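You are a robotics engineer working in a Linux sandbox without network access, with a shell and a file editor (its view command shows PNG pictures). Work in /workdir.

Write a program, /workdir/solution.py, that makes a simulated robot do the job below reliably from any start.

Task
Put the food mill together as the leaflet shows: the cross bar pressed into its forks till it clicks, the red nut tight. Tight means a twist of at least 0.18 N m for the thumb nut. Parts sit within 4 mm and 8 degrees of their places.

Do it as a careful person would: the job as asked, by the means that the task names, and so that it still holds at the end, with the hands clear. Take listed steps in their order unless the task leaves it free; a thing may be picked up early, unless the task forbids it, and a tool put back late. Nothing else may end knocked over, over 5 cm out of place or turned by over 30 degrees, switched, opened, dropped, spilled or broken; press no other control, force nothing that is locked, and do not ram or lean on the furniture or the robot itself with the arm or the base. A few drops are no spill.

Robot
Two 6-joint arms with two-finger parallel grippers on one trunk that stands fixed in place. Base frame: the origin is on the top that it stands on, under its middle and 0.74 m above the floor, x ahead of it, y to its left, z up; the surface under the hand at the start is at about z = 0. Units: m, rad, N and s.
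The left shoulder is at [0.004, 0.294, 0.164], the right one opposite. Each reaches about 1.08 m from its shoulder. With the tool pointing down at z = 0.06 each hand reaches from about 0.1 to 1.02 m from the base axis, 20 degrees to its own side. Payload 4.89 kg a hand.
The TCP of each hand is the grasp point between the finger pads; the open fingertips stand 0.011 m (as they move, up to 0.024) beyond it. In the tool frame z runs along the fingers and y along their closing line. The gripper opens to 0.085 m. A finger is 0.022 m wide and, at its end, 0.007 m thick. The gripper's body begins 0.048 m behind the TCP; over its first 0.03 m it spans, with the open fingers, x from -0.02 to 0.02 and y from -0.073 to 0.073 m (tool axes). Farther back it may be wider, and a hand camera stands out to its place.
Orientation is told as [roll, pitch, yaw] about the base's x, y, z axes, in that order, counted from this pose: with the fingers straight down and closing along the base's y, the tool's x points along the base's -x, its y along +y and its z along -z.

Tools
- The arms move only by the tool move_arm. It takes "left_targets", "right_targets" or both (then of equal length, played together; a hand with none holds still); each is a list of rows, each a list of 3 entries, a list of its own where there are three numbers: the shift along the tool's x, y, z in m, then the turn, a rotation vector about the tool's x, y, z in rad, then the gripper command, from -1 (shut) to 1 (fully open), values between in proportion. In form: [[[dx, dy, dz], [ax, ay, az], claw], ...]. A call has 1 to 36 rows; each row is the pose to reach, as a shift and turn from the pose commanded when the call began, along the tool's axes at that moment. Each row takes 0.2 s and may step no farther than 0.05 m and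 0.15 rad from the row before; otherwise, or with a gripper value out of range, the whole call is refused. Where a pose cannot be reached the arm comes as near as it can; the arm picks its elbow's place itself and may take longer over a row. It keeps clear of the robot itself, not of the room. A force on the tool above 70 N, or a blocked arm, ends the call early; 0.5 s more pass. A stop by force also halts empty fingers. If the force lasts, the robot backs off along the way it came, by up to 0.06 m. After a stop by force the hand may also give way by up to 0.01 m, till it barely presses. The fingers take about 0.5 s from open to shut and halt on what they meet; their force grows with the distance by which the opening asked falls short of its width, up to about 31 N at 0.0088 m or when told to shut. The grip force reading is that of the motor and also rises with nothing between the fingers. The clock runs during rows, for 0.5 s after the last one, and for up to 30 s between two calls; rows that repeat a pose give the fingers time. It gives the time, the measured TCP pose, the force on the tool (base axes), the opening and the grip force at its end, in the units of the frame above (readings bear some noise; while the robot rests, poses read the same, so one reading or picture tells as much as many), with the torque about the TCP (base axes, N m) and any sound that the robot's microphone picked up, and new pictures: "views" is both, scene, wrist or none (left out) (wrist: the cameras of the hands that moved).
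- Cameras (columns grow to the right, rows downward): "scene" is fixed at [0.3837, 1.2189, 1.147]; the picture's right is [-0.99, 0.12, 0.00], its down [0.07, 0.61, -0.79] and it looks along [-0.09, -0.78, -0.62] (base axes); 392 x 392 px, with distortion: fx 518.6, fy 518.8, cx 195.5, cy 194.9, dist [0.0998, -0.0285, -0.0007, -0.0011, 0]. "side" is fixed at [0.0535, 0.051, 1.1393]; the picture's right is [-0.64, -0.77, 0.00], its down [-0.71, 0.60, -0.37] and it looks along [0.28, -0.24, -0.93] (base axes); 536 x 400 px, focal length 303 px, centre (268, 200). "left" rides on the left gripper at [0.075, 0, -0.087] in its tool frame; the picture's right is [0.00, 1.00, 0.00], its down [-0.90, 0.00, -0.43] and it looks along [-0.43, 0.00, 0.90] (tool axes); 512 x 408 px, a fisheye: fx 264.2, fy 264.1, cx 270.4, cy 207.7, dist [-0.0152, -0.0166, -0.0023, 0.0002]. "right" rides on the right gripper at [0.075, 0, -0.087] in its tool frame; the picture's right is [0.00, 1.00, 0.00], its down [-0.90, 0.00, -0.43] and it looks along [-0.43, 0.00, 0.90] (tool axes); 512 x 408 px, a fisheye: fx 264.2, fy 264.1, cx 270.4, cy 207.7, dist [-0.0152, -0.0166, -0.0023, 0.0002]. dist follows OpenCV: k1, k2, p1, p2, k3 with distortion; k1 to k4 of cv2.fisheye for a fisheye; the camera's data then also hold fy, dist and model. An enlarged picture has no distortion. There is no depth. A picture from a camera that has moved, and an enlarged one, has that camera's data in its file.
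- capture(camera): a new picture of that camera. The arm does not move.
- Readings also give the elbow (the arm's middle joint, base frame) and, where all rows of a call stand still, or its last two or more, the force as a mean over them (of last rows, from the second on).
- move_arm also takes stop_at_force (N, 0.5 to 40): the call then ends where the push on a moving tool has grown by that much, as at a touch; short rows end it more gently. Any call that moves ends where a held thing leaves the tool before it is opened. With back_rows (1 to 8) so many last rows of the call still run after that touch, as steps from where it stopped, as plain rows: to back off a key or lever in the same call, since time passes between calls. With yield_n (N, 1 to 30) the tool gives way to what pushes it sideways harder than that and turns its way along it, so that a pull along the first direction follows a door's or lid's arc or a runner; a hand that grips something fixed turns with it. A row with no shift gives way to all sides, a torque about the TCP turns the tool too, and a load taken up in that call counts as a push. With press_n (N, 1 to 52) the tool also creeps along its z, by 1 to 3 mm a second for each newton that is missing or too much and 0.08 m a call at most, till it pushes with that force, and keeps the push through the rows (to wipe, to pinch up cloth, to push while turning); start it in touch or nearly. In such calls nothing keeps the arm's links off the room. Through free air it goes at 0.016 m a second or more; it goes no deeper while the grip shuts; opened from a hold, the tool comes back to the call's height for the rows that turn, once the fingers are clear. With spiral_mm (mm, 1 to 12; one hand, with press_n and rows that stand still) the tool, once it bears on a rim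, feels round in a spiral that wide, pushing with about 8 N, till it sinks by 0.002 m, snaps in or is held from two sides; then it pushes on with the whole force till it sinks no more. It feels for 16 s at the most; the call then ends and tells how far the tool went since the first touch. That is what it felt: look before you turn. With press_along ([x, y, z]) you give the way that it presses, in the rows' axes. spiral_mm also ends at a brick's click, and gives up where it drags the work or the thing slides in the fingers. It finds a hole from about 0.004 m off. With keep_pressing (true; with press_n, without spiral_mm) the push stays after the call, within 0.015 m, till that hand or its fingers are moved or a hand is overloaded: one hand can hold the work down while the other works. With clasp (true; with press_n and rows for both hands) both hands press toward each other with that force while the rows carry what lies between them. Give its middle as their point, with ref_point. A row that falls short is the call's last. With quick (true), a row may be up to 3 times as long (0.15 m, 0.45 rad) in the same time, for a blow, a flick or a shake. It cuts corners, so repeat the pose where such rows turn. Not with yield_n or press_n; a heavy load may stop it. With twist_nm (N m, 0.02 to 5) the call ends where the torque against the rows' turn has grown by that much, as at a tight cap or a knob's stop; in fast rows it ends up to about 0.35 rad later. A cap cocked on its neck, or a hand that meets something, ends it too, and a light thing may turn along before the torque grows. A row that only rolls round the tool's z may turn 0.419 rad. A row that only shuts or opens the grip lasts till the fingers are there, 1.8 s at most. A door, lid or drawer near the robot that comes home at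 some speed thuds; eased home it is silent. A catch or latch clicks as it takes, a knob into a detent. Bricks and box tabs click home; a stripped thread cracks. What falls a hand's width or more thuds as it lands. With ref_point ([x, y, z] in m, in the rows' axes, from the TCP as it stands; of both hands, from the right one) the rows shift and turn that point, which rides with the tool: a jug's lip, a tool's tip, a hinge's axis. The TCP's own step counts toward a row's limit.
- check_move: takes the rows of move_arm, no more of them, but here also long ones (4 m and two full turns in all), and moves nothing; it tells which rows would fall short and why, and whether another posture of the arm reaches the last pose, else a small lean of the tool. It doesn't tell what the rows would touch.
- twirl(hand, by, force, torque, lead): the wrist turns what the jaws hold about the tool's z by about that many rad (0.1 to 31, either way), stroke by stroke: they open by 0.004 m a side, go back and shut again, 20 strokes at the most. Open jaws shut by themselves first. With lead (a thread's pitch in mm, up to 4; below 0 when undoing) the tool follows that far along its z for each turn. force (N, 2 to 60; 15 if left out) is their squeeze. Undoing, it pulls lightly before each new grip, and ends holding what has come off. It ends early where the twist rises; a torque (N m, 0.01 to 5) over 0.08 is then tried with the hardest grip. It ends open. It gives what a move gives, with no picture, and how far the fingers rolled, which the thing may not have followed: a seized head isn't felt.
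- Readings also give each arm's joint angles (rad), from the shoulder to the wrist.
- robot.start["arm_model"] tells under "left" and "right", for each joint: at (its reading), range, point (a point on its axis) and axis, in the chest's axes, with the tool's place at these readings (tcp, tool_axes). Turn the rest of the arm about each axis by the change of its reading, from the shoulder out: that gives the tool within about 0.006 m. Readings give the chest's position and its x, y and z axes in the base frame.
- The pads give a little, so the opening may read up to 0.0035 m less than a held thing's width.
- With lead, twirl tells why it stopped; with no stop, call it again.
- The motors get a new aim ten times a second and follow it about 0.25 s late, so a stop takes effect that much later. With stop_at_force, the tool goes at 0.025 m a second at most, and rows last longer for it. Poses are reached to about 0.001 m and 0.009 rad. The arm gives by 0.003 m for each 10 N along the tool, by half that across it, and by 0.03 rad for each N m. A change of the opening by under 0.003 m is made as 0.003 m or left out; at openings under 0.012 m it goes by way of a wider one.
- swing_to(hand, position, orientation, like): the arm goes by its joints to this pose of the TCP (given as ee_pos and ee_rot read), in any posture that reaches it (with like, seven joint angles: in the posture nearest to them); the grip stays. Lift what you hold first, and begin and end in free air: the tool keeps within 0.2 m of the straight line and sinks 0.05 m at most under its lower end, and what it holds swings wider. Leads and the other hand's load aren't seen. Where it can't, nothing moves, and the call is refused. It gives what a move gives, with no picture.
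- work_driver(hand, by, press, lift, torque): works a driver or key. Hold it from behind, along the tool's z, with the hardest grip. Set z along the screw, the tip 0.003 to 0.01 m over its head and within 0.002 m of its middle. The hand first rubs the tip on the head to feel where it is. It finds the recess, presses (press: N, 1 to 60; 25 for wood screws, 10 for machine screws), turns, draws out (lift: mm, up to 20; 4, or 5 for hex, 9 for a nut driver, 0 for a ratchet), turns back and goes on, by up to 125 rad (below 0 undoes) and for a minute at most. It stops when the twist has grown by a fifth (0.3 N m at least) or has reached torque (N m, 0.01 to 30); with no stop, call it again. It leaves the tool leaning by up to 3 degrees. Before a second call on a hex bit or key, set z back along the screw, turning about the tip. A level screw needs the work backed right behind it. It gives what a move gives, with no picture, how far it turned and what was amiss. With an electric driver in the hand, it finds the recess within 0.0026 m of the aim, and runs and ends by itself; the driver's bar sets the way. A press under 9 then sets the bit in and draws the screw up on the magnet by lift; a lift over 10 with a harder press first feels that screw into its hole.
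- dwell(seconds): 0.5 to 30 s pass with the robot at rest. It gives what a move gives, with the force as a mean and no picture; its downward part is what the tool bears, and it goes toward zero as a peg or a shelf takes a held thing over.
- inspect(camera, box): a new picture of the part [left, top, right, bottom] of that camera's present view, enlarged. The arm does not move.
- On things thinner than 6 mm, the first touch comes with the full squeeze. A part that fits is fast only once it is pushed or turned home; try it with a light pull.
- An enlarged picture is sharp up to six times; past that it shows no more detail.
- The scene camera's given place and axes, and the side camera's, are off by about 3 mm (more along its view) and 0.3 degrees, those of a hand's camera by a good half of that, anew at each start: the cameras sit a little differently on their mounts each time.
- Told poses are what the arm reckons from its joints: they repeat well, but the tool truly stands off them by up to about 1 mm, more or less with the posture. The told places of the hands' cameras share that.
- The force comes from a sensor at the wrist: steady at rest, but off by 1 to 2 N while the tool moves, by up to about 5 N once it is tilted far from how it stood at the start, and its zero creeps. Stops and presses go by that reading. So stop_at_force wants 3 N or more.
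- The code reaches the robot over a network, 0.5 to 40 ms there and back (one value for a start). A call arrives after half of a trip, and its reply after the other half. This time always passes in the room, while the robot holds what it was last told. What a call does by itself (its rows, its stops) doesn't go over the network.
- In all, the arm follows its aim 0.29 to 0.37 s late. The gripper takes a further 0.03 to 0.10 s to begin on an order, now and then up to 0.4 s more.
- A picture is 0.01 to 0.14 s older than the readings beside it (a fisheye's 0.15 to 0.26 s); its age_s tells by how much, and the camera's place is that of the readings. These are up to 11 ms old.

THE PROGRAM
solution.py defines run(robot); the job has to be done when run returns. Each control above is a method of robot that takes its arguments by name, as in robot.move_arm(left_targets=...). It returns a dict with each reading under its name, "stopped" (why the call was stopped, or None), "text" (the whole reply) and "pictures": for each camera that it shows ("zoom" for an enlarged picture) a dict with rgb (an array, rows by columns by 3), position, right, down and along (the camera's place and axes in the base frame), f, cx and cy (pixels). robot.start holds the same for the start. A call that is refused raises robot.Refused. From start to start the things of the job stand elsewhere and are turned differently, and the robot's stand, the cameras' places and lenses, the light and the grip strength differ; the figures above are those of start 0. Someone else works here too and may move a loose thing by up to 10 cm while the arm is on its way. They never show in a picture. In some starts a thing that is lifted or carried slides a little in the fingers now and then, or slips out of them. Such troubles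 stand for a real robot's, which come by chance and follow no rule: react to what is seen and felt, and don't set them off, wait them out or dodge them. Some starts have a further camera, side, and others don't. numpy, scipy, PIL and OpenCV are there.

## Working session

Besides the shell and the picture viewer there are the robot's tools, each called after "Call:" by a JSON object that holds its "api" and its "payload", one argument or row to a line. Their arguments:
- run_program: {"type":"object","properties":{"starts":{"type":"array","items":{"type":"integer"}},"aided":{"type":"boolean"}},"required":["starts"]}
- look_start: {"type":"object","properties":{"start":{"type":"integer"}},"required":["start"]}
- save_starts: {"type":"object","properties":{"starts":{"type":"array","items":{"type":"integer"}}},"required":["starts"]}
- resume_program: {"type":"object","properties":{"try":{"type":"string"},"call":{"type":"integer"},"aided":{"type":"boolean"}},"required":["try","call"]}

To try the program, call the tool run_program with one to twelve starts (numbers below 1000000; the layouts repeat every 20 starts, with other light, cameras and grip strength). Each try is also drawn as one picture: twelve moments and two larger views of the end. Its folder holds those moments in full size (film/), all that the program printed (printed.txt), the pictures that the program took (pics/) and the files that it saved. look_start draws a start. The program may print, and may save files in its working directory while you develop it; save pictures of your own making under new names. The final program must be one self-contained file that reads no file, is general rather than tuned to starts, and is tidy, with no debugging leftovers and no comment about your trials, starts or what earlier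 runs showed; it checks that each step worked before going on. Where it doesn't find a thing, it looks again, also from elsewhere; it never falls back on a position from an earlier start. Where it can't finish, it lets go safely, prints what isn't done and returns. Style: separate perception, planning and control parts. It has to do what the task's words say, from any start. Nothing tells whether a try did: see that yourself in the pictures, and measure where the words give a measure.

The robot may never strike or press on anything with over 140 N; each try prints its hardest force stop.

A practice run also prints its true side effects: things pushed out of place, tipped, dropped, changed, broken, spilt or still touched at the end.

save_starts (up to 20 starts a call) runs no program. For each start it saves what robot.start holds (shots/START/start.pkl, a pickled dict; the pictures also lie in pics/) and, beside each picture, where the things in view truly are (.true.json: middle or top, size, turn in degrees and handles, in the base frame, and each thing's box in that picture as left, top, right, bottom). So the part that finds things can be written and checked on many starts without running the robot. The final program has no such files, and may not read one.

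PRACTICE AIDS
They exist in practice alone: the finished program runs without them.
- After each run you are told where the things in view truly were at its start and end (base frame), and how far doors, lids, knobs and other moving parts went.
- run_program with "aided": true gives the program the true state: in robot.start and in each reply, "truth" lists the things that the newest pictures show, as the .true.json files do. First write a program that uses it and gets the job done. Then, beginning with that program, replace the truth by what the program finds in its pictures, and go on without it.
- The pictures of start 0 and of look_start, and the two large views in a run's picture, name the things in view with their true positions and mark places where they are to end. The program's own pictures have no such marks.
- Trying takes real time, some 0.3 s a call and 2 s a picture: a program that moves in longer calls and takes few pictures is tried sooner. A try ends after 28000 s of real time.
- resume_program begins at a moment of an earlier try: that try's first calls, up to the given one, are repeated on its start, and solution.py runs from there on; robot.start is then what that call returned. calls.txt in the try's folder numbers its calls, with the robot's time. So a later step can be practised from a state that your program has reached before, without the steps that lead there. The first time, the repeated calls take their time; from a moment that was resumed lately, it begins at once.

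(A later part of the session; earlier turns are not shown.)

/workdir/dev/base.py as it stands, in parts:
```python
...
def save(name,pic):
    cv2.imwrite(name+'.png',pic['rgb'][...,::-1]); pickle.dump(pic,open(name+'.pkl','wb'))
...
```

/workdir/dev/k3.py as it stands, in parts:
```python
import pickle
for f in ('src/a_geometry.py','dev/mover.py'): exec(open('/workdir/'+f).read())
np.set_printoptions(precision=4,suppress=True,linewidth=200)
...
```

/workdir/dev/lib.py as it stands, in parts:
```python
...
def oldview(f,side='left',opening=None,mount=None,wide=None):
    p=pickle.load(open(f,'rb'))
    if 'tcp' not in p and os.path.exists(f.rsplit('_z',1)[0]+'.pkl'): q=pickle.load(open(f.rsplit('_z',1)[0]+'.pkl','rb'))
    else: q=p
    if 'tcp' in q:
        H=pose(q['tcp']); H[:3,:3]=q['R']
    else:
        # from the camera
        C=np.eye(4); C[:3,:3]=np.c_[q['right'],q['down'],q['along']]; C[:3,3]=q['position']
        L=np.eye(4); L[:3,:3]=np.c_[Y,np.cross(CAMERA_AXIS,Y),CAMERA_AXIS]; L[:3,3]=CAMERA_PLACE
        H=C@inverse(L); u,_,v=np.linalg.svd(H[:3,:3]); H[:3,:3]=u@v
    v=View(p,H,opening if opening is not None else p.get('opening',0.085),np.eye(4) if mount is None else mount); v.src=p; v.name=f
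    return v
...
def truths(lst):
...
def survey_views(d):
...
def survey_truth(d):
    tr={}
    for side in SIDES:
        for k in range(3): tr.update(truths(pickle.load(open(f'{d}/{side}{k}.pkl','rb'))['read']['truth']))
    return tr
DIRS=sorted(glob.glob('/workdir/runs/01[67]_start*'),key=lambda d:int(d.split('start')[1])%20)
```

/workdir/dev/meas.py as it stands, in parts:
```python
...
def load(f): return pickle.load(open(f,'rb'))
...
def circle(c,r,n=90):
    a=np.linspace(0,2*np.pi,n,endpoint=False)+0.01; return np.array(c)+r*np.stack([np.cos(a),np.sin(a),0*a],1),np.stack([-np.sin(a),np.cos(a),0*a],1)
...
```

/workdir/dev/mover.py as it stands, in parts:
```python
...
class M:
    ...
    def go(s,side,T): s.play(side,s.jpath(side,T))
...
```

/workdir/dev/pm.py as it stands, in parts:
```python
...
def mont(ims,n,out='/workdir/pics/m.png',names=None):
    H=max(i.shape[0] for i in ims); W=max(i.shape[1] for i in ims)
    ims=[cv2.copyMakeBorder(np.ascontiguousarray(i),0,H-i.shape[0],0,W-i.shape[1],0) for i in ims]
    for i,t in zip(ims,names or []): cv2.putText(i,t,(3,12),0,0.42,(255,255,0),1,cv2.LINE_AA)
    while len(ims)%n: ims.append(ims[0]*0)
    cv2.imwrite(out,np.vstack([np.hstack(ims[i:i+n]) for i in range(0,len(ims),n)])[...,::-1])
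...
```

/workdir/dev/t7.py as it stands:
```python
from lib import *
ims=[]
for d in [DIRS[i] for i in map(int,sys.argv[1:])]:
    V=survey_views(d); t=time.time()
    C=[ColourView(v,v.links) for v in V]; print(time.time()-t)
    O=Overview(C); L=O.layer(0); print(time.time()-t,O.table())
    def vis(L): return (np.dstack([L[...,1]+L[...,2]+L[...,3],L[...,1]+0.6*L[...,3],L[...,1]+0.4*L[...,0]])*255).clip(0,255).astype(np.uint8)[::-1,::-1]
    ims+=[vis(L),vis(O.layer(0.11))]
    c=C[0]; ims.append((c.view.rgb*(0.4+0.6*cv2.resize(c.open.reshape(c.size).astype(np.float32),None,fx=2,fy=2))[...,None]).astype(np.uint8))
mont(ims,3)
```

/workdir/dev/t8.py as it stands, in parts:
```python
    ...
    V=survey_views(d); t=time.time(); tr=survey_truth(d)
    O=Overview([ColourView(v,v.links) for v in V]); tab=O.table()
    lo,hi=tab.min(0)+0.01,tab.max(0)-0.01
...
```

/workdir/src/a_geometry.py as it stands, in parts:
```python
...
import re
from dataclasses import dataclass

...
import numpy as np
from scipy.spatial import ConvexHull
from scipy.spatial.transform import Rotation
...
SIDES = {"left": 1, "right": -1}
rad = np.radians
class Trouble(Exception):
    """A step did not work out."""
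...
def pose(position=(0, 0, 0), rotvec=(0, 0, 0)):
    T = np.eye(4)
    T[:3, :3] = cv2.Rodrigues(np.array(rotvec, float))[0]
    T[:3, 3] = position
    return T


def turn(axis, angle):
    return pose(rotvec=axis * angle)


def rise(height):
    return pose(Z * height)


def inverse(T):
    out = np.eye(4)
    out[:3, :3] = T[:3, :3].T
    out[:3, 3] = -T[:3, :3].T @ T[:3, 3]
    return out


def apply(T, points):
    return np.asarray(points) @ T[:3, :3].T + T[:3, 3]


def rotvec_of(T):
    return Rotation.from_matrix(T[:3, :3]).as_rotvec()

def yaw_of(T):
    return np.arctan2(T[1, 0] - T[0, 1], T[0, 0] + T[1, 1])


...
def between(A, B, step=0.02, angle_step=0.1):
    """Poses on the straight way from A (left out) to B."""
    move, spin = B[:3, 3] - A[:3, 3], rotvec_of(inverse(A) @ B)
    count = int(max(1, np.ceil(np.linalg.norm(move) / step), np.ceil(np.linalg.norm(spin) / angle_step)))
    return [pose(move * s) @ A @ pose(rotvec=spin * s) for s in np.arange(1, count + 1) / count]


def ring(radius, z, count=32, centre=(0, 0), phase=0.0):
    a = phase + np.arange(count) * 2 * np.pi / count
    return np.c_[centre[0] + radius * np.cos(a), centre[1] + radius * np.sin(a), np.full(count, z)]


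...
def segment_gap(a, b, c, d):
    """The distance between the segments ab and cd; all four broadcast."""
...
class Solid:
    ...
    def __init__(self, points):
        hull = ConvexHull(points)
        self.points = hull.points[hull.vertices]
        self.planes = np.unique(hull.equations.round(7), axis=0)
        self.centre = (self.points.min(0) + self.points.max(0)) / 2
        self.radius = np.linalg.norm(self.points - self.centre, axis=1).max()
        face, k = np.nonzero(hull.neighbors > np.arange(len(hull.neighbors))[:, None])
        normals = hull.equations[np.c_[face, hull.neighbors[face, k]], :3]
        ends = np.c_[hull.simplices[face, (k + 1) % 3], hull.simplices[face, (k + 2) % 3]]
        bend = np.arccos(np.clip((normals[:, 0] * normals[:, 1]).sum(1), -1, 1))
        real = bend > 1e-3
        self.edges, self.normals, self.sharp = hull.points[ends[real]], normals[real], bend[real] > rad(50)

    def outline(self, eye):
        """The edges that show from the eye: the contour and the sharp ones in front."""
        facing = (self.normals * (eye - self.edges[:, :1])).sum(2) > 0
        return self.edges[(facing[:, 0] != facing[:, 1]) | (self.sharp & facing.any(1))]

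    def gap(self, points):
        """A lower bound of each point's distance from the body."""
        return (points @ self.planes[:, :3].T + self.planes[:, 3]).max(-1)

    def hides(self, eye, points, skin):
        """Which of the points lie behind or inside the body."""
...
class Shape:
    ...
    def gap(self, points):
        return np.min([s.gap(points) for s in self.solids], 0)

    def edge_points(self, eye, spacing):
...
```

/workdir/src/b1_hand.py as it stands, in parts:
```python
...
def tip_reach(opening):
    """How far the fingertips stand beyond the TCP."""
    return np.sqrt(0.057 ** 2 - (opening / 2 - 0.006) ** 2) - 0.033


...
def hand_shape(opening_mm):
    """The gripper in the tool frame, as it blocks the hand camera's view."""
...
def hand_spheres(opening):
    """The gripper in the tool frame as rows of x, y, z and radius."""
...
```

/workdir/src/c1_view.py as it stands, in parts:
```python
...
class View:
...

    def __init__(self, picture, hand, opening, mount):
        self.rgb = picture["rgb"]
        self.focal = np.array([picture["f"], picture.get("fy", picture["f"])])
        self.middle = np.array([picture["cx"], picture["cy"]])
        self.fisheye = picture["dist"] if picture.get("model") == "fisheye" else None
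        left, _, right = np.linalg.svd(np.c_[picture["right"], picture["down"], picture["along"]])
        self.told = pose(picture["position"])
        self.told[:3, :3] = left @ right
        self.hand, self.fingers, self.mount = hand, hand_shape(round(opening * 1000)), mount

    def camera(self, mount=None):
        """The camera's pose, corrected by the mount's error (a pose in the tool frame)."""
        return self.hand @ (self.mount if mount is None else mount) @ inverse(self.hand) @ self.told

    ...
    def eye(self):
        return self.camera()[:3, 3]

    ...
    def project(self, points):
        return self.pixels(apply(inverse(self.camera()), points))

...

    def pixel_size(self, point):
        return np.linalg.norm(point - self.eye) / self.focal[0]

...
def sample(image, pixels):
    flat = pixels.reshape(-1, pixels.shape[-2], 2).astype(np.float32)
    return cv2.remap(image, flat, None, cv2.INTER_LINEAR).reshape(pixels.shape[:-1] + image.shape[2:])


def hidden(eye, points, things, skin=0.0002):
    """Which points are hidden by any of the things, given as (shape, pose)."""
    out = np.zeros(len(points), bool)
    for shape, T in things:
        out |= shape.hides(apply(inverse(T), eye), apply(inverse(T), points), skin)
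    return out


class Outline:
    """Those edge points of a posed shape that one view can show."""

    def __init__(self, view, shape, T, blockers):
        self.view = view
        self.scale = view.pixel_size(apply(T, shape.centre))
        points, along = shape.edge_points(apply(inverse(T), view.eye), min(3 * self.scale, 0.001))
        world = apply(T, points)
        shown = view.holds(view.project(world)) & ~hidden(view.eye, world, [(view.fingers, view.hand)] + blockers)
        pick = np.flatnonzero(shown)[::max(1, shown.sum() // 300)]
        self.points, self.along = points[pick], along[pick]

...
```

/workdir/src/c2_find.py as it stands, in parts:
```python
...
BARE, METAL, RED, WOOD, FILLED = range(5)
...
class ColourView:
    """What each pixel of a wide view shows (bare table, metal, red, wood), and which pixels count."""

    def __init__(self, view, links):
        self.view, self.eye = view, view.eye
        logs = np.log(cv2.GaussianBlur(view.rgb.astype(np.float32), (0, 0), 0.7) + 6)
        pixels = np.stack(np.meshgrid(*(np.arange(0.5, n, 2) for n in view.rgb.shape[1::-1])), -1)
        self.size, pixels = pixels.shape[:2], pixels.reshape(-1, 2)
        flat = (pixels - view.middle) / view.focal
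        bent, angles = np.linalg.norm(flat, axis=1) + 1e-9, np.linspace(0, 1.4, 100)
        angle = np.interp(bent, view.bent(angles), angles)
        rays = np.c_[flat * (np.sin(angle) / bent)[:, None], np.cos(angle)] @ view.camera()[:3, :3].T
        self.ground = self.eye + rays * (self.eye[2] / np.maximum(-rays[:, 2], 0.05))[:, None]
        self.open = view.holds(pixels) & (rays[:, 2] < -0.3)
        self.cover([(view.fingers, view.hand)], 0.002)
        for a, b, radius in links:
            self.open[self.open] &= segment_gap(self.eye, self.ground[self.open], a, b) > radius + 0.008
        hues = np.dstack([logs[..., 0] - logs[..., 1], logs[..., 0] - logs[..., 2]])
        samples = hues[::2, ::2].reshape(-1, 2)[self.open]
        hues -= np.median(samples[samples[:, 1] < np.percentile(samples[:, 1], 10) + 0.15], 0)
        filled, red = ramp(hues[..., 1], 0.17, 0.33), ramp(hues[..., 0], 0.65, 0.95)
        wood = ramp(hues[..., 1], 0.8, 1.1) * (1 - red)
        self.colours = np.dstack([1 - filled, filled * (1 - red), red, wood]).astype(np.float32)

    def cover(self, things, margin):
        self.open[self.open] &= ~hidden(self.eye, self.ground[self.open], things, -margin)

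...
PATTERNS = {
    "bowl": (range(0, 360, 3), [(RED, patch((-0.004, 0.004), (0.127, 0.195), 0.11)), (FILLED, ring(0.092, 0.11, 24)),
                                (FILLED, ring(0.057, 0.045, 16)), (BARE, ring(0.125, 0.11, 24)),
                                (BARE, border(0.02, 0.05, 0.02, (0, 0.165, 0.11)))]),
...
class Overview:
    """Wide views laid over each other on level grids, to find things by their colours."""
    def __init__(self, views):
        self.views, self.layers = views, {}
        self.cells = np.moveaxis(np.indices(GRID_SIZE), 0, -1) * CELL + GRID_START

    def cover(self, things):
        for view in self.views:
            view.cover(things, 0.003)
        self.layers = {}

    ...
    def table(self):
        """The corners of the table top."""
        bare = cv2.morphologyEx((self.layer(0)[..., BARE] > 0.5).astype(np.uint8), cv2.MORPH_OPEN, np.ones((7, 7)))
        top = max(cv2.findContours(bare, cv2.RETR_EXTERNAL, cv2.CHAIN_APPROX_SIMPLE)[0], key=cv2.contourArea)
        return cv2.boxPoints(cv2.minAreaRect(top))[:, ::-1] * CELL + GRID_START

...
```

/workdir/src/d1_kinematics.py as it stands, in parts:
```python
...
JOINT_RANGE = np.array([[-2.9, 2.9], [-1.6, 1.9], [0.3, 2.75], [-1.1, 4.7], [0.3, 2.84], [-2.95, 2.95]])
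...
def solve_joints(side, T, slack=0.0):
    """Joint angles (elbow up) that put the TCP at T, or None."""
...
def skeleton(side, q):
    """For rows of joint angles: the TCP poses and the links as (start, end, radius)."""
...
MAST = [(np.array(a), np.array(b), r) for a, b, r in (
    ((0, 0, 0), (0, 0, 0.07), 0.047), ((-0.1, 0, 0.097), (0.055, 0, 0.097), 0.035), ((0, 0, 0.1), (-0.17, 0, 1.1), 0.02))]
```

```bash
cd /workdir; python - <<'E'
s=open('src/a_geometry.py').read()
def sub(a,b):
    global s
    assert a in s,a
    s=s.replace(a,b)
sub('''        self.planes = np.unique(hull.equations.round(7), axis=0)
        self.centre = (self.points.min(0) + self.points.max(0)) / 2
        self.radius = np.linalg.norm(self.points - self.centre, axis=1).max()
''','''        box = np.vstack([np.c_[np.eye(3), -self.points.max(0)], np.c_[-np.eye(3), self.points.min(0)]])
        self.planes = np.unique(np.vstack([hull.equations, box]).round(7), axis=0)
''')
sub('''    def gap(self, points):
        """A lower bound of each point's distance from the body."""
        return (points @ self.planes[:, :3].T + self.planes[:, 3]).max(-1)

''','')
sub('''        self.radius = np.linalg.norm(self.points - self.centre, axis=1).max()

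    def hides''','''        self.radius = np.linalg.norm(self.points - self.centre, axis=1).max()
        self.planes = np.vstack([s.planes for s in self.solids])
        self.first_planes = np.cumsum([0] + [len(s.planes) for s in self.solids[:-1]])

    @functools.cached_property
    def cloud(self):
        """Points about a centimetre apart that stand for the body."""
        spokes = [np.linspace(s.points, s.points.mean(0), 12).reshape(-1, 3) for s in self.solids]
        points = np.vstack([self.points] + spokes)
        return points[np.unique((points / 0.012).round(), axis=0, return_index=True)[1]]

    def hides''')
sub('''        return np.min([s.gap(points) for s in self.solids], 0)
''','''        """A lower bound of each point's distance from the body."""
        return np.maximum.reduceat(points @ self.planes[:, :3].T + self.planes[:, 3], self.first_planes, 1).min(1)
''')
sub('''def yaw_of(T):''','''def tool_pose(position, yaw=0.0, tilt=0.0, roll=0.0):
    """Fingers down at zero angles; a tilt swings the camera's side of the hand upward."""
    T = pose(position)
    T[:3, :3] = Rotation.from_euler("xyz", (roll, tilt, yaw)).as_matrix() * (-1, 1, -1)
    return T


def yaw_of(T):''')
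sub('''    return pose(Z * height)
''','''    return pose(Z * height)


def upright(T, height=0.0):
    """The pose stood level at that height."""
    return pose((T[0, 3], T[1, 3], height), yaw_of(T) * Z)


def distance(A, B):
    return np.linalg.norm(A[:3, 3] - B[:3, 3])


def angle_between(A, B):
    return np.arccos(np.clip(((A[:3, :3] * B[:3, :3]).sum() - 1) / 2, -1, 1))
''')
open('src/a_geometry.py','w').write(s)

s=open('src/c2_find.py').read()
sub('''(FILLED, ring(0.092, 0.11, 24)),
                                (FILLED, ring(0.057, 0.045, 16)), (BARE''','''(METAL, ring(0.094, 0.11, 24)),
                                (METAL, ring(0.057, 0.045, 16)), (BARE''')
sub('''    def __init__(self, view, links):
        self.view, self.eye''','''    def __init__(self, view):
        self.view, self.eye''')
sub('''        self.cover([(view.fingers, view.hand)], 0.002)
        for a, b, radius in links:
            self.open[self.open] &= segment_gap(self.eye, self.ground[self.open], a, b) > radius + 0.008
''','''        self.open[self.open] = ~view.robot_hides(self.ground[self.open], 0.002)
''')
open('src/c2_find.py','w').write(s)

s=open('src/c1_view.py').read()
sub('''def __init__(self, picture, hand, opening, mount):''','''def __init__(self, picture, hand, opening, mount, links):''')
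sub('''        self.hand, self.fingers, self.mount = hand, hand_shape(round(opening * 1000)), mount
''','''        self.hand, self.fingers, self.mount, self.links = hand, hand_shape(round(opening * 1000)), mount, links
''')
sub('''    def pixel_size(''','''    def robot_hides(self, points, margin=0.0):
        return robot_hides(self.eye, points, [(self.fingers, self.hand)], self.links, margin)

    def pixel_size(''')
sub('''class Outline:''','''def robot_hides(eye, points, hand, links, margin):
    out = hidden(eye, points, hand, -margin)
    for a, b, radius in links:
        out[~out] = segment_gap(eye, points[~out], a, b) < radius + 4 * margin
    return out


class Outline:''')
sub('''~hidden(view.eye, world, [(view.fingers, view.hand)] + blockers)''','''~view.robot_hides(world) & ~hidden(view.eye, world, blockers)''')
open('src/c1_view.py','w').write(s)
s=open('dev/lib.py').read()
sub("np.eye(4) if mount is None else mount)","np.eye(4) if mount is None else mount,[])")
open('dev/lib.py','w').write(s)
E
sed -i 's/ColourView(v,v.links)/ColourView(v)/' dev/t7.py dev/t8.py
cat > src/d2_room.py <<'E'


SELF_MARGIN, FREE_MARGIN = 0.038, 0.03


def other(side):
    return "right" if side == "left" else "left"


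def arm_links(side, joints, opening):
    """One posture's capsules (start, end, radius): the links from the base out, then the hand."""
    T, links = skeleton(side, joints)
    reach = opening / 2 + 0.007
    hand = [((-0.04, 0, -0.099), (0.075, 0, -0.097), 0.028), ((0, -0.054, -0.075), (0, 0.054, -0.075), 0.024)]
    hand += [((0, s * (reach + 0.012), -0.04), (0, s * reach, tip_reach(opening) - 0.01), 0.016) for s in (1, -1)]
    return [(a[0], b[0], r) for a, b, r in links] + [(apply(T[0], a), apply(T[0], b), r) for a, b, r in hand]


def capsule_gaps(spheres, capsules):
    """For each posture, the least gap between its spheres (x, y, z, radius) and the capsules."""
    start, end, radius = (np.stack(np.broadcast_arrays(*column), axis) for column, axis in zip(zip(*capsules), (-2, -2, -1)))
    axis = (end - start)[..., None, :, :]
    offset = spheres[:, :, None, :3] - start[..., None, :, :]
    offset -= axis * ((offset * axis).sum(-1) / (axis * axis).sum(-1)).clip(0, 1)[..., None]
    return (np.sqrt((offset * offset).sum(-1)) - radius - spheres[:, :, None, 3]).min((1, 2))


@dataclass
class Room:
    """What an arm has to keep clear of."""
    things: dict
    walls: np.ndarray
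    joints: dict
    openings: dict

    def without(self, *names):
        return replace(self, things={name: T for name, T in self.things.items() if name not in names})

    def including(self, **things):
        return replace(self, things=self.things | things)

    def posed(self, side, joints, opening):
        return replace(self, joints=self.joints | {side: joints}, openings=self.openings | {side: opening})

    def shapes(self):
        return [(SHAPES[name], T) for name, T in self.things.items()]

    def links(self, side):
        """The capsules of the robot that may block this hand's camera."""
        own, others = (arm_links(s, self.joints[s], self.openings[s]) for s in (side, other(side)))
        return own[:6] + others + MAST

    def thing_gaps(self, spheres):
        flat = spheres.reshape(-1, 4)
        gaps = (flat[:, :3] @ self.walls[:, :3].T + self.walls[:, 3]).min(1, initial=1.0) - flat[:, 3]
        for shape, T in self.shapes():
            local = apply(inverse(T), flat[:, :3])
            near = np.linalg.norm(local - shape.centre, axis=1) < shape.radius + flat[:, 3] + 2 * FREE_MARGIN
            gaps[near] = np.minimum(gaps[near], shape.gap(local[near]) - flat[near, 3])
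        return gaps.reshape(spheres.shape[:2]).min(1)

    def gaps(self, side, joints, opening, load=None):
        """For each posture three gaps: to the robot (beyond its margin), to things and walls, to the table."""
        T, links = skeleton(side, joints)

        def riding(balls):
            centres = balls[:, :3] @ np.swapaxes(T[:, :3, :3], 1, 2) + T[:, None, :3, 3]
            return np.dstack([centres, np.broadcast_to(balls[:, 3], centres.shape[:2])])

        def beads(a, b, radius):
            count = 2 + int(np.linalg.norm(b[0] - a[0]) / 0.045)
            return np.dstack([np.linspace(a, b, count, axis=1), np.full((len(a), count), radius)])

        hand = np.hstack([riding(hand_spheres(opening))] + [beads(*link) for link in links[6:]])
        whole = np.hstack([hand] + [beads(*link) for link in links[1:6]])
        rest = MAST + arm_links(other(side), self.joints[other(side)], self.openings[other(side)])
        robot = np.minimum(capsule_gaps(hand, links[:3]), capsule_gaps(whole, rest)) - SELF_MARGIN
        things = np.ones(len(T))
        if load is not None:
            carried = riding(np.c_[load, np.zeros(len(load))])
            things = np.minimum(capsule_gaps(carried, links[:5]), capsule_gaps(carried, rest))
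            whole = np.hstack([whole, carried])
        return np.c_[robot, np.minimum(things, self.thing_gaps(whole)), (whole[..., 2] - whole[..., 3]).min(1)]

    def least_gaps(self, side, poses, opening, load=None):
        """The least gaps along the straight ways between the poses; negative where the arm can't go."""
        steps = poses[:1] + [T for A, B in zip(poses, poses[1:]) for T in between(A, B, 0.025, 0.2)]
        joints = [solve_joints(side, T) for T in steps]
        if any(q is None for q in joints) or np.abs(np.diff(joints, axis=0)).max(initial=0) > 0.8:
            return -np.ones(3)
        return self.gaps(side, np.array(joints), opening, load).min(0)

    def route(self, side, goal, load=None):
        """Tool poses on a free way to the goal."""
        start, end, opening = self.joints[side], solve_joints(side, goal), self.openings[side]
        if end is None:
            raise Trouble("a pose is out of reach")
        margins = np.array([0.002, FREE_MARGIN, FREE_MARGIN])
        ends = skeleton(side, [start, end])[0]
        at_ends = self.gaps(side, np.array([start, end]), opening, load) - 0.001

        def free(a, b):
            joints = np.linspace(a, b, 2 + int(np.abs(b - a) @ (30, 30, 25, 12, 12, 6)))
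            away = np.linalg.norm(skeleton(side, joints)[0][:, None, :3, 3] - ends[:, :3, 3], axis=2)
            needed = np.minimum(margins, (at_ends + away[..., None] * (0.02, 0.15, 0.15)).min(1))
            return all((self.gaps(side, joints[k::3], opening, load) >= needed[k::3]).all() for k in (1, 0, 2) if k < len(joints))

        stops = shortest_way([start, end] + way_stations(side, ends), free)
        if stops is None:
            raise Trouble("no free way for the arm")
        return [T for a, b in zip(stops, stops[1:]) for T in joint_line(side, a, b)]


def way_stations(side, ends):
    """Postures to go by: over and behind both ends, and spread over the table."""
    poses = [rise(up) @ T @ rise(-back) for T in ends for up in (0, 0.05, 0.12, 0.22) for back in (0, 0.08) if up or back]
    random = np.random.default_rng(0)
    poses += [tool_pose(random.uniform((0.15, -0.6, 0.25), (0.5, 0.6, 0.45)), random.uniform(-2.5, 2.5)) for _ in range(60)]
    return [q for q in (solve_joints(side, T) for T in poses) if q is not None]


def shortest_way(postures, free, tries=250):
    """The shortest chain of free moves from the first posture to the second, checking moves only as needed."""
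    postures = np.array(postures)
    lengths = np.linalg.norm((postures[:, None] - postures) * (1, 1, 1, 0.4, 0.4, 0.15), axis=2) + 0.02
    checked = set()
    for _ in range(tries):
        before = dijkstra(lengths, indices=0, return_predecessors=True)[1]
        if before[1] < 0:
            break
        chain = [1]
        while chain[0]:
            chain.insert(0, before[chain[0]])
        for a, b in zip(chain, chain[1:]):
            if (a, b) not in checked and not free(postures[a], postures[b]):
                lengths[a, b] = lengths[b, a] = np.inf
                break
            checked.add((a, b))
        else:
            return postures[chain]
    return None


def joint_line(side, a, b):
    """Tool poses, each one row apart, on the straight way between two postures."""
    poses = skeleton(side, np.linspace(a, b, 40))[0]
    longest = max(max(distance(A, B) / ROW_SHIFT, angle_between(A, B) / ROW_TURN) for A, B in zip(poses, poses[1:]))
    return list(skeleton(side, np.linspace(a, b, 2 + int(39 * longest))[1:])[0])


ROW_SHIFT, ROW_TURN = 0.035, 0.11
E
sed -i 's/^from dataclasses import dataclass/from dataclasses import dataclass, replace/; s/^from scipy.spatial import ConvexHull/from scipy.sparse.csgraph import dijkstra\nfrom scipy.spatial import ConvexHull/' src/a_geometry.py
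cat > src/d3_plans.py <<'E'


@dataclass(frozen=True)
class Part:
    """How a part is gripped, and where it sits in the bowl."""
    width: float        # between the fingers
    tip_level: float    # height of the fingertips on the part
    grip_yaws: tuple    # tool yaws on the part, in degrees
    symmetry: float     # it fits again after this turn, in degrees
    seat: float         # height of its underside when in place
    entry: float        # height of its underside before it meets anything


ALL_ROUND = tuple(range(0, 360, 15))
PARTS = {"disc": Part(0.01, 0.006, ALL_ROUND, 15, 0.044, 0.135),
         "paddle": Part(0.012, 0.056, ALL_ROUND, 15, 0.047, 0.135),
         "bar": Part(0.02, 0.0025, (0, 180), 180, 0.118, 0.164),
         "crank": Part(0.022, 0.003, (90, 270), 90, 0.131, 0.164),
         "nut": Part(0.026, 0.0035, ALL_ROUND, 15, 0.151, 0.164)}
SIDE_ROOM, LOOK_BACK, LIFT = 0.007, 0.09, 0.025


def grip_pose(name, yaw, tilt):
    """The tool's pose in the part's frame; the pads' lowest corner stays at the tip level."""
    part = PARTS[name]
    pinch = part.tip_level + 0.008 * np.cos(tilt) + 0.011 * np.sin(tilt)
    return tool_pose(Z * pinch, yaw, tilt) @ rise(0.008 - tip_reach(part.width))


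def open_width(name):
    return PARTS[name].width + 2 * SIDE_ROOM


def rest_postures(side):
    """Postures for the idle arm, from pointing ahead to turned outward."""
    return [np.array([pan, lift, 1.55 - lift, 1.55, np.pi / 2, 0]) for pan, lift in ((0, -0.15), (-0.8, -0.15), (-1.5, -0.15), (-0.45, -0.4), (0.7, -0.15))]


def rooms_with_idle_arm(room, side):
    """The room for this arm, with the other one in each of its free rest postures."""
    idle = other(side)
    clear = room.posed(side, rest_postures(side)[0], 0.085)
    return [room.posed(idle, q, 0.085) for q in rest_postures(idle) if (clear.gaps(idle, q, 0.085) > (0, 0.02, 0)).all()]


def comfort(side, T, gaps):
    """A pose's merit: room all round, and joints well inside their ranges."""
    q = solve_joints(side, T)
    slack = np.minimum(q - JOINT_RANGE[:, 0], JOINT_RANGE[:, 1] - q).min()
    return 25 * min(gaps[0], 0.02) + 60 * min(gaps[1], 0.025) + min(slack, 0.45) + 0.5 * min(q[2], 1.2)


def pick_merit(room, side, name, T, grip):
    """How good it is to take the part, which lies at T, with this grip; None if that can't be done."""
    hold = T @ grip
    around = room.without(name)
    gaps = around.least_gaps(side, [hold, hold @ rise(-LOOK_BACK)], open_width(name))
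    if (gaps < (0, 0.002, -0.001)).any():
        return None
    itself = replace(room, things={name: T}).least_gaps(side, [hold, hold @ rise(-0.05)], open_width(name))
    lifted = around.least_gaps(side, lift_way(hold), PARTS[name].width)
    if itself[1] < 0 or (lifted < (0, 0.002, -0.001)).any():
        return None
    return comfort(side, hold, np.minimum(gaps, lifted))


def lift_way(hold):
    return [hold, rise(LIFT) @ hold, rise(LIFT) @ hold @ rise(-0.04)]


def placings(room, side, name, seat, grip):
    """(merit, the part's final pose) for each way of setting the held part on its seat."""
    part, found = PARTS[name], []
    for yaw in rad(np.arange(0, 360, part.symmetry)):
        T = seat @ turn(Z, yaw)
        hold = T @ grip
        if solve_joints(side, hold) is None:
            continue
        way = [rise(part.entry - part.seat + 0.04) @ hold, hold, hold @ rise(-LOOK_BACK)]
        gaps = room.without(name, "paddle", "disc", "bar").least_gaps(side, way, open_width(name))
        if (gaps > (0, 0.004, 0)).all():
            found.append((comfort(side, hold, gaps), T))
    return sorted(found, key=lambda option: -option[0])


@dataclass
class Transfer:
    side: str
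    idle: np.ndarray
    grip: np.ndarray
    merit: float


def plan_transfer(room, name, seat, failed):
    """The best arm, rest posture for the other arm, and grip to bring a part to its seat."""
    T, best = room.things[name], None
    for tilt in rad((0, 15, 25, 35, 45, 55)):
        for side in SIDES:
            for rank, work in enumerate(rooms_with_idle_arm(room, side)):
                cost = 1.5 * tilt + 0.15 * rank
                if best and TOP_MERIT - cost <= best.merit:
                    continue
                options = []
                for yaw in rad(PARTS[name].grip_yaws):
                    grip = grip_pose(name, yaw, tilt)
                    merit = pick_merit(work, side, name, T, grip)
                    if merit is not None:
                        repeats = sum(s == side and angle_between(T @ grip, F) < 0.4 for s, F in failed)
                        options.append((merit - 0.6 * repeats, grip))
                for merit, grip in sorted(options, key=lambda option: -option[0])[:2]:
                    if best is None or merit - cost > best.merit:
                        ends = placings(work, side, name, seat, grip)
                        merit = merit - cost - 0.5 * (TOP_MERIT - ends[0][0]) if ends else None
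                        if merit is not None and (best is None or merit > best.merit):
                            best = Transfer(side, work.joints[other(side)], grip, merit)
    if best is None:
        raise Trouble(f"no hand can get at the {name}")
    return best


TOP_MERIT = 3.05
E
cat > dev/t9.py <<'E'
from lib import *
import json
def layout(i):
    tr=survey_truth(DIRS[i])
    for f in glob.glob(f'/workdir/shots/{i}/pics/*.true.json'):
        for k,v in truths(json.load(open(f))['things']).items(): tr.setdefault(k,v)
    f=f'/tmp/tab{i}.npy'
    if not os.path.exists(f): np.save(f,Overview([ColourView(v) for v in survey_views(DIRS[i])]).table())
    tab=np.load(f); walls=np.array([[-1,0,0,tab[:,0].max()],[0,1,0,-tab[:,1].min()]])
    return Room(tr,walls,{s:rest_postures(s)[0] for s in SIDES},{s:0.085 for s in SIDES})
if __name__=='__main__':
  for i in map(int,sys.argv[1:]):
    room=layout(i); line=''; t=time.time()
    for n,p in PARTS.items():
        seat=room.things['bowl']@rise(p.seat)
        try:
            b=plan_transfer(room,n,seat,[]); H=room.things[n]@b.grip
            line+=f' |{n[:3]} {b.side[0]} t{np.degrees(np.arccos(-b.grip[2,2])):.0f} idle{b.idle[0]:.1f} m{b.merit:.2f}'
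            r=room.posed(other(b.side),b.idle,0.085).posed(b.side,room.joints[b.side],open_width(n))
            w=r.route(b.side,H@rise(-LOOK_BACK)); line+=f' r{len(w)}'
            r=r.posed(b.side,solve_joints(b.side,lift_way(H)[-1]),p.width).without(n)
            Q=placings(r,b.side,n,seat,b.grip)[0][1]
            w=r.route(b.side,rise(p.entry-p.seat+0.02)@Q@b.grip,apply(inverse(b.grip),SHAPES[n].cloud)); line+=f',{len(w)}'
        except Trouble as e: line+=f' |{n} !!{e}'
        room=room.including(**{n:seat})
    print(i,'leaflet' in room.things,'%.0fs'%(time.time()-t),line,flush=True)
E
cd dev; export OMP_NUM_THREADS=1 OPENBLAS_NUM_THREADS=1; (python t9.py 0 1 2 3 4 5 6 7 8 9 > /tmp/a.txt 2>&1 & python t9.py 10 11 12 13 14 15 16 17 18 19 > /tmp/b.txt 2>&1; wait); cat /tmp/a.txt /tmp/b.txt
```

```text
/workdir/dev/t9.py:18: RuntimeWarning: invalid value encountered in arccos
  line+=f' |{n[:3]} {b.side[0]} t{np.degrees(np.arccos(-b.grip[2,2])):.0f} idle{b.idle[0]:.1f} m{b.merit:.2f}'
0 True 6s  |dis r t25 idle0.0 m1.27 r18,15 |pad r tnan idle0.0 m2.78 r24,13 |bar !!no hand can get at the bar |cra r t0 idle0.0 m3.05 r22,23 |nut r t45 idle0.0 m0.81 r14,28
1 True 3s  |dis l t0 idle0.0 m2.98 r17,14 |pad r t0 idle0.0 m2.80 r8,15 |bar r t0 idle-1.5 m2.47 r30,80 |cra l t35 idle0.0 m1.97 r16,32 |nut r t0 idle0.0 m2.60 r19,12
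2 True 6s  |dis l t25 idle0.0 m1.34 r36,37 |pad r t25 idle0.0 m2.40 r26 |paddle !!no free way for the arm |bar r t0 idle0.0 m3.02 r20,14 |cra l t0 idle0.0 m3.05 r10,13 |nut r t15 idle0.0 m2.17 r21,27
3 True 6s  |dis r t15 idle0.0 m2.12 r16,14 |pad r t0 idle0.0 m2.86 r7,15 |bar r t0 idle-0.8 m1.99 r31,34 |cra r t35 idle-1.5 m0.82 |crank !!no free way for the arm |nut l t25 idle0.0 m1.88 |nut !!no free way for the arm
4 True 5s  |dis r t0 idle0.0 m2.91 r19,40 |pad r t0 idle0.0 m2.72 r8,16 |bar r t0 idle0.0 m2.80 r28,30 |cra r t0 idle0.0 m3.05 r21,34 |nut l t35 idle0.0 m1.72 r25,29
5 True 4s  |dis r t15 idle0.0 m2.14 r11,19 |pad r t0 idle0.0 m2.95 r6,19 |bar !!no hand can get at the bar |cra l t0 idle0.0 m2.90 r19,16 |nut l t0 idle0.0 m2.60 r21,14
6 True 5s  |dis r t15 idle0.0 m1.93 r15,32 |pad r t0 idle0.0 m2.80 r7,19 |bar l t0 idle0.0 m2.51 r17,18 |cra l t0 idle0.0 m2.92 r17,28 |nut r t25 idle0.0 m1.31 r14,13
7 True 3s  |dis l t0 idle0.0 m2.86 r27,26 |pad r t0 idle-1.5 m3.05 r9,23 |bar !!no hand can get at the bar |crank !!no hand can get at the crank |nut l tnan idle0.0 m2.10 r24,15
8 True 3s  |dis r t0 idle0.0 m2.45 r16,20 |pad r t0 idle0.0 m3.05 r6,14 |bar l t0 idle0.0 m2.55 r19,22 |cra r t0 idle-0.8 m2.90 r29,16 |nut l t15 idle0.0 m2.19 r25,32
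9 True 4s  |dis r t25 idle0.0 m1.43 r16,19 |pad r tnan idle0.0 m3.04 r25,14 |bar r t0 idle0.0 m2.82 r20,22 |cra r t0 idle0.0 m2.39 r13,11 |nut r t0 idle0.0 m2.55 r29,35
10 False 5s  |dis l t15 idle0.0 m2.08 |disc !!no free way for the arm |pad r t0 idle0.0 m3.02 r17,40 |bar r t0 idle0.0 m3.05 r28,35 |cra l t0 idle0.0 m3.05 r8,26 |nut l t0 idle-0.8 m2.35 r27,35
/workdir/dev/t9.py:18: RuntimeWarning: invalid value encountered in arccos
  line+=f' |{n[:3]} {b.side[0]} t{np.degrees(np.arccos(-b.grip[2,2])):.0f} idle{b.idle[0]:.1f} m{b.merit:.2f}'
11 True 4s  |dis l t0 idle0.0 m2.98 r24,17 |pad r t0 idle0.0 m3.05 r6,17 |bar l t0 idle0.0 m2.39 r24,27 |cra r t0 idle0.0 m2.49 |crank !!no free way for the arm |nut r tnan idle0.0 m2.43 r21,36
12 True 3s  |dis l t0 idle0.0 m2.96 r17,17 |pad r t0 idle-0.8 m2.70 r8,23 |bar r t0 idle-1.5 m2.75 r20,14 |crank !!no hand can get at the crank |nut r t0 idle-0.8 m2.45 r22,20
13 True 3s  |dis l t0 idle0.0 m2.95 |disc !!no free way for the arm |pad r t0 idle0.0 m3.05 r7,16 |bar r t0 idle-1.5 m2.75 r21,26 |cra l t0 idle0.0 m3.05 r13,15 |nut l t0 idle0.0 m2.46 r19,22
14 True 5s  |dis l t0 idle0.0 m2.97 r39,33 |pad r t0 idle0.0 m3.03 r6,12 |bar l t55 idle0.0 m0.74 r42,54 |cra l t0 idle0.0 m3.05 r8,29 |nut r t0 idle0.0 m2.37 r25,25
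15 True 5s  |disc !!no hand can get at the disc |pad r t0 idle0.0 m2.84 r9,25 |bar r t0 idle-1.5 m2.75 r24,20 |cra r t0 idle-0.8 m2.48 r20,30 |nut l t15 idle0.0 m2.20 r36,24
16 False 4s  |dis l t15 idle0.0 m2.16 r26,17 |pad r t0 idle0.0 m3.02 r14,29 |bar !!no hand can get at the bar |cra l t0 idle0.0 m2.95 r21,39 |nut r t0 idle0.0 m2.19 r10,15
17 True 5s  |dis l t25 idle0.0 m1.11 r27,23 |pad r t0 idle0.0 m3.05 r18,18 |bar r t0 idle0.0 m3.05 r21,23 |cra l t0 idle-0.8 m2.64 r22,40 |nut r t0 idle0.0 m2.51 r25,27
18 True 3s  |dis r t15 idle0.0 m1.99 r16,20 |pad r t0 idle0.0 m3.05 r20,48 |bar !!no hand can get at the bar |cra r t15 idle0.0 m2.36 r27,42 |nut l t0 idle0.0 m2.60 r18,24
19 True 3s  |dis r t0 idle0.0 m2.40 r24,43 |pad r t0 idle0.0 m3.05 r17,18 |bar r t0 idle0.0 m3.05 r22,20 |cra r t25 idle0.0 m1.07 r30,22 |nut r t0 idle0.0 m2.60 r11,16
```

```bash
cd /workdir/dev; cat > t10.py <<'E'
from t9 import *
for i,n in ((0,'bar'),(5,'bar'),(7,'bar'),(7,'crank'),(12,'crank'),(15,'disc'),(16,'bar'),(18,'bar'),(14,'bar')):
    room=layout(i)
    for k,p in PARTS.items():
        if k==n: break
        room=room.including(**{k:room.things['bowl']@rise(p.seat)})
    T=room.things[n]; seat=room.things['bowl']@rise(PARTS[n].seat)
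    print('==',i,n,pr(T),'bowl',pr(room.things['bowl']),room.walls[:,3])
    for side in SIDES:
        res=[]
        for work in rooms_with_idle_arm(room,side):
            for tilt in (0,15,25,35,45,55):
                for yaw in PARTS[n].grip_yaws:
                    g=grip_pose(n,rad(yaw),rad(tilt)); h=T@g; a=work.without(n)
                    g1=a.least_gaps(side,[h],open_width(n)); g2=a.least_gaps(side,[h,h@rise(-LOOK_BACK)],open_width(n)); g3=a.least_gaps(side,lift_way(h),PARTS[n].width)
                    g4=replace(work,things={n:T}).least_gaps(side,[h,h@rise(-0.05)],open_width(n))
                    res.append((min(g1[0],g1[1],g2[0],g2[1],g3[0],g3[1]),work.joints[other(side)][0],tilt,yaw,g1*1e3,g2*1e3,g3*1e3,g4[1]*1e3,work,g))
        res.sort(key=lambda r:-r[0])
        for r in res[:2]:
            if r[0]>-1: print(side,r[1:4],*[np.round(x) for x in r[4:8]],len(placings(r[8],side,n,seat,r[9])))
E
python t10.py
```

```text
== 0 bar p=[172.   7.   0.] r=[ 0.  0. 89.] bowl p=[361.6 -66.9   0. ] r=[ 0.  0. -3.] [0.783 0.775]
left (np.float64(0.0), 45, 180) [-8. 13.  5.] [-8.  8.  5.] [-11.   9.   4.] 6.0 2
left (np.float64(0.0), 25, 0) [-14.  51.   5.] [-14.  50.   5.] [-14.  42.   4.] 6.0 2
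right (np.float64(0.0), 45, 0) [-2. 58.  5.] [-2. 58.  5.] [-2. 61.  4.] 6.0 2
right (np.float64(-1.5), 45, 0) [ 4. 58.  5.] [-4. 58.  5.] [ 0. 61.  4.] 6.0 2
== 5 bar p=[102.  53.   0.] r=[ -0.  -0. -95.] bowl p=[331.7 100.2   0. ] r=[  -0.   -0. -124.] [0.786 0.679]
left (np.float64(0.0), 15, 180) [-33.  52.   4.] [-33.  32.   4.] [-33.  34.   3.] 6.0 2
left (np.float64(-0.45), 15, 180) [-33.  52.   4.] [-33.  32.   4.] [-33.  34.   3.] 6.0 2
right (np.float64(-1.5), 35, 180) [-6. 52.  5.] [-6. 36.  5.] [-6. 34.  4.] 6.0 1
right (np.float64(-1.5), 25, 180) [-21.  52.   5.] [-21.  34.   5.] [-21.  31.   4.] 6.0 1
== 7 bar p=[300. 364.   0.] r=[  0.   0. 178.] bowl p=[205.  127.6   0. ] r=[ -0.  -0. -92.] [0.831 0.631]
left (np.float64(0.0), 55, 180) [139.  -3.   4.] [139.  -3.   4.] [136.  -3.   4.] 6.0 1
left (np.float64(-0.45), 55, 180) [139.  -3.   4.] [139.  -3.   4.] [136.  -3.   4.] 6.0 1
right (np.float64(0.7), 25, 0) [-28.  58.   5.] [-28.  58.   5.] [-30.  58.   4.] 6.0 0
right (np.float64(0.7), 35, 0) [-37.  39.   5.] [-37.  39.   5.] [-37.  39.   4.] 6.0 0
== 7 crank p=[523.9 346.    0. ] r=[  0.   0. 177.] bowl p=[205.  127.6   0. ] r=[ -0.  -0. -92.] [0.831 0.631]
left (np.float64(0.0), 15, 90) [137.   0.   5.] [137.   0.   5.] [137.   0.   4.] 6.0 4
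left (np.float64(-0.45), 15, 90) [137.   0.   5.] [137.   0.   5.] [137.   0.   4.] 6.0 4
right (np.float64(-1.5), 15, 90) [107.   0.   5.] [107.   0.   5.] [107.   0.   4.] 6.0 4
right (np.float64(-1.5), 25, 90) [116.   0.   5.] [116.   0.   5.] [116.   0.   4.] 6.0 2
== 12 crank p=[213.4 340.8   0. ] r=[  0.   0. -33.] bowl p=[415.6 224.    0. ] r=[  -0.   -0. -168.] [0.8328 0.5859]
left (np.float64(0.0), 55, 90) [-30.  65.   5.] [-30.  64.   5.] [-31.  61.   4.] -1.0 3
left (np.float64(0.7), 55, 90) [-30.  65.   5.] [-30.  64.   5.] [-31.  61.   4.] -1.0 2
right (np.float64(0.7), 35, 270) [-3. 45.  5.] [-3. 45.  5.] [-8. 45.  4.] 6.0 0
right (np.float64(0.0), 0, 270) [ 1. 54.  4.] [-9. 35.  4.] [-9. 38.  3.] 6.0 0
== 15 disc p=[  97. -281.    0.] r=[  0.   0. 175.] bowl p=[ 341.3 -162.8    0. ] r=[ 0.  0. -6.] [0.735 0.832]
left (np.float64(0.7), 45, 240) [ 7. 12.  8.] [2. 5. 8.] [ 6. 12.  8.] 5.0 0
left (np.float64(0.7), 35, 255) [-5. 29.  8.] [-5. 26.  8.] [-5. 29.  7.] 5.0 0
right (np.float64(0.0), 45, 270) [36. 50.  8.] [26. 50.  8.] [34. 51.  8.] 5.0 0
right (np.float64(-0.8), 45, 270) [36. 50.  8.] [26. 50.  8.] [34. 51.  8.] 5.0 0
== 16 bar p=[107. -14.   0.] r=[  -0.   -0. -109.] bowl p=[ 377.6 -122.     0. ] r=[0. 0. 2.] [0.834 0.772]
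left (np.float64(-0.8), 55, 0) [-36. 114.   4.] [-36. 114.   4.] [-39. 114.   4.] 6.0 1
left (np.float64(-0.8), 45, 0) [-39. 110.   5.] [-39. 110.   5.] [-48. 110.   4.] 6.0 2
right (np.float64(0.0), 55, 180) [-20.  91.   4.] [-20.  91.   4.] [-33.  91.   4.] 6.0 2
right (np.float64(-1.5), 55, 180) [-20.  91.   4.] [-20.  91.   4.] [-33.  91.   4.] 6.0 2
== 18 bar p=[278. 235.   0.] r=[0. 0. 0.] bowl p=[296.   93.2   0. ] r=[ 0.  0. 89.] [0.7396 0.587 ]
left (np.float64(0.0), 45, 0) [137.  -6.   5.] [137.  -7.   5.] [137. -14.   4.] 6.0 2
left (np.float64(0.7), 45, 0) [137.  -6.   5.] [137.  -7.   5.] [137. -14.   4.] 6.0 1
right (np.float64(-1.5), 45, 180) [-4. -0.  5.] [-4. -0.  5.] [-4.  3.  4.] 6.0 1
right (np.float64(-1.5), 35, 180) [14.  0.  5.] [5. 0. 5.] [ 6. -6.  4.] 6.0 1
== 14 bar p=[ 97. 267.   0.] r=[ 0.  0. 28.] bowl p=[299.9 -30.8   0. ] r=[  0.   0. -13.] [0.735 0.724]
left (np.float64(0.0), 55, 180) [ 25. 618.   4.] [ 25. 618.   4.] [ 26. 621.   4.] 6.0 1
left (np.float64(-0.45), 55, 180) [ 25. 618.   4.] [ 25. 618.   4.] [ 26. 621.   4.] 6.0 1
right (np.float64(-1.5), 15, 180) [-1. 78.  4.] [-1. 78.  4.] [-1. 78.  3.] 6.0 2
right (np.float64(-1.5), 25, 180) [ 7. 54.  5.] [-11.  54.   5.] [-1. 54.  4.] 6.0 2
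```

```bash
cd /workdir/dev; cat > t11.py <<'E'
from t9 import *
def ortho(V,z=0.005,s=0.0022):
    g=np.dstack([*np.meshgrid(np.arange(0.85,-0.1,-s),np.arange(0.6,-0.7,-s),indexing='ij')]); g=np.dstack([g,np.full(g.shape[:2],z)])
    best=np.zeros(g.shape[:2]); out=np.zeros(g.shape,np.uint8)
    for v in V:
        c=ColourView(v); _,w=c.at(g); im=sample(v.rgb,v.project(g)); m=w>best; out[m]=im[m]; best[m]=w[m]
    return out,lambda p:(int((0.6-p[1])/s),int((0.85-p[0])/s))
ims=[]
for i in map(int,sys.argv[1:]):
    im,f=ortho(survey_views(DIRS[i])); room=layout(i)
    for n,T in room.things.items():
        for sd in SHAPES[n].solids:
            cv2.polylines(im,[cv2.convexHull(np.array([f(p) for p in apply(T,sd.points)],np.int32))],True,(255,255,0),1)
    for s in (1,-1): cv2.circle(im,f((0.06,0.42*s)),27,(255,0,255))
    ims.append(im)
mont(ims,3,names=sys.argv[1:])
E
python t11.py 7 12 18 5 3 2
```

```text
(no output)
```

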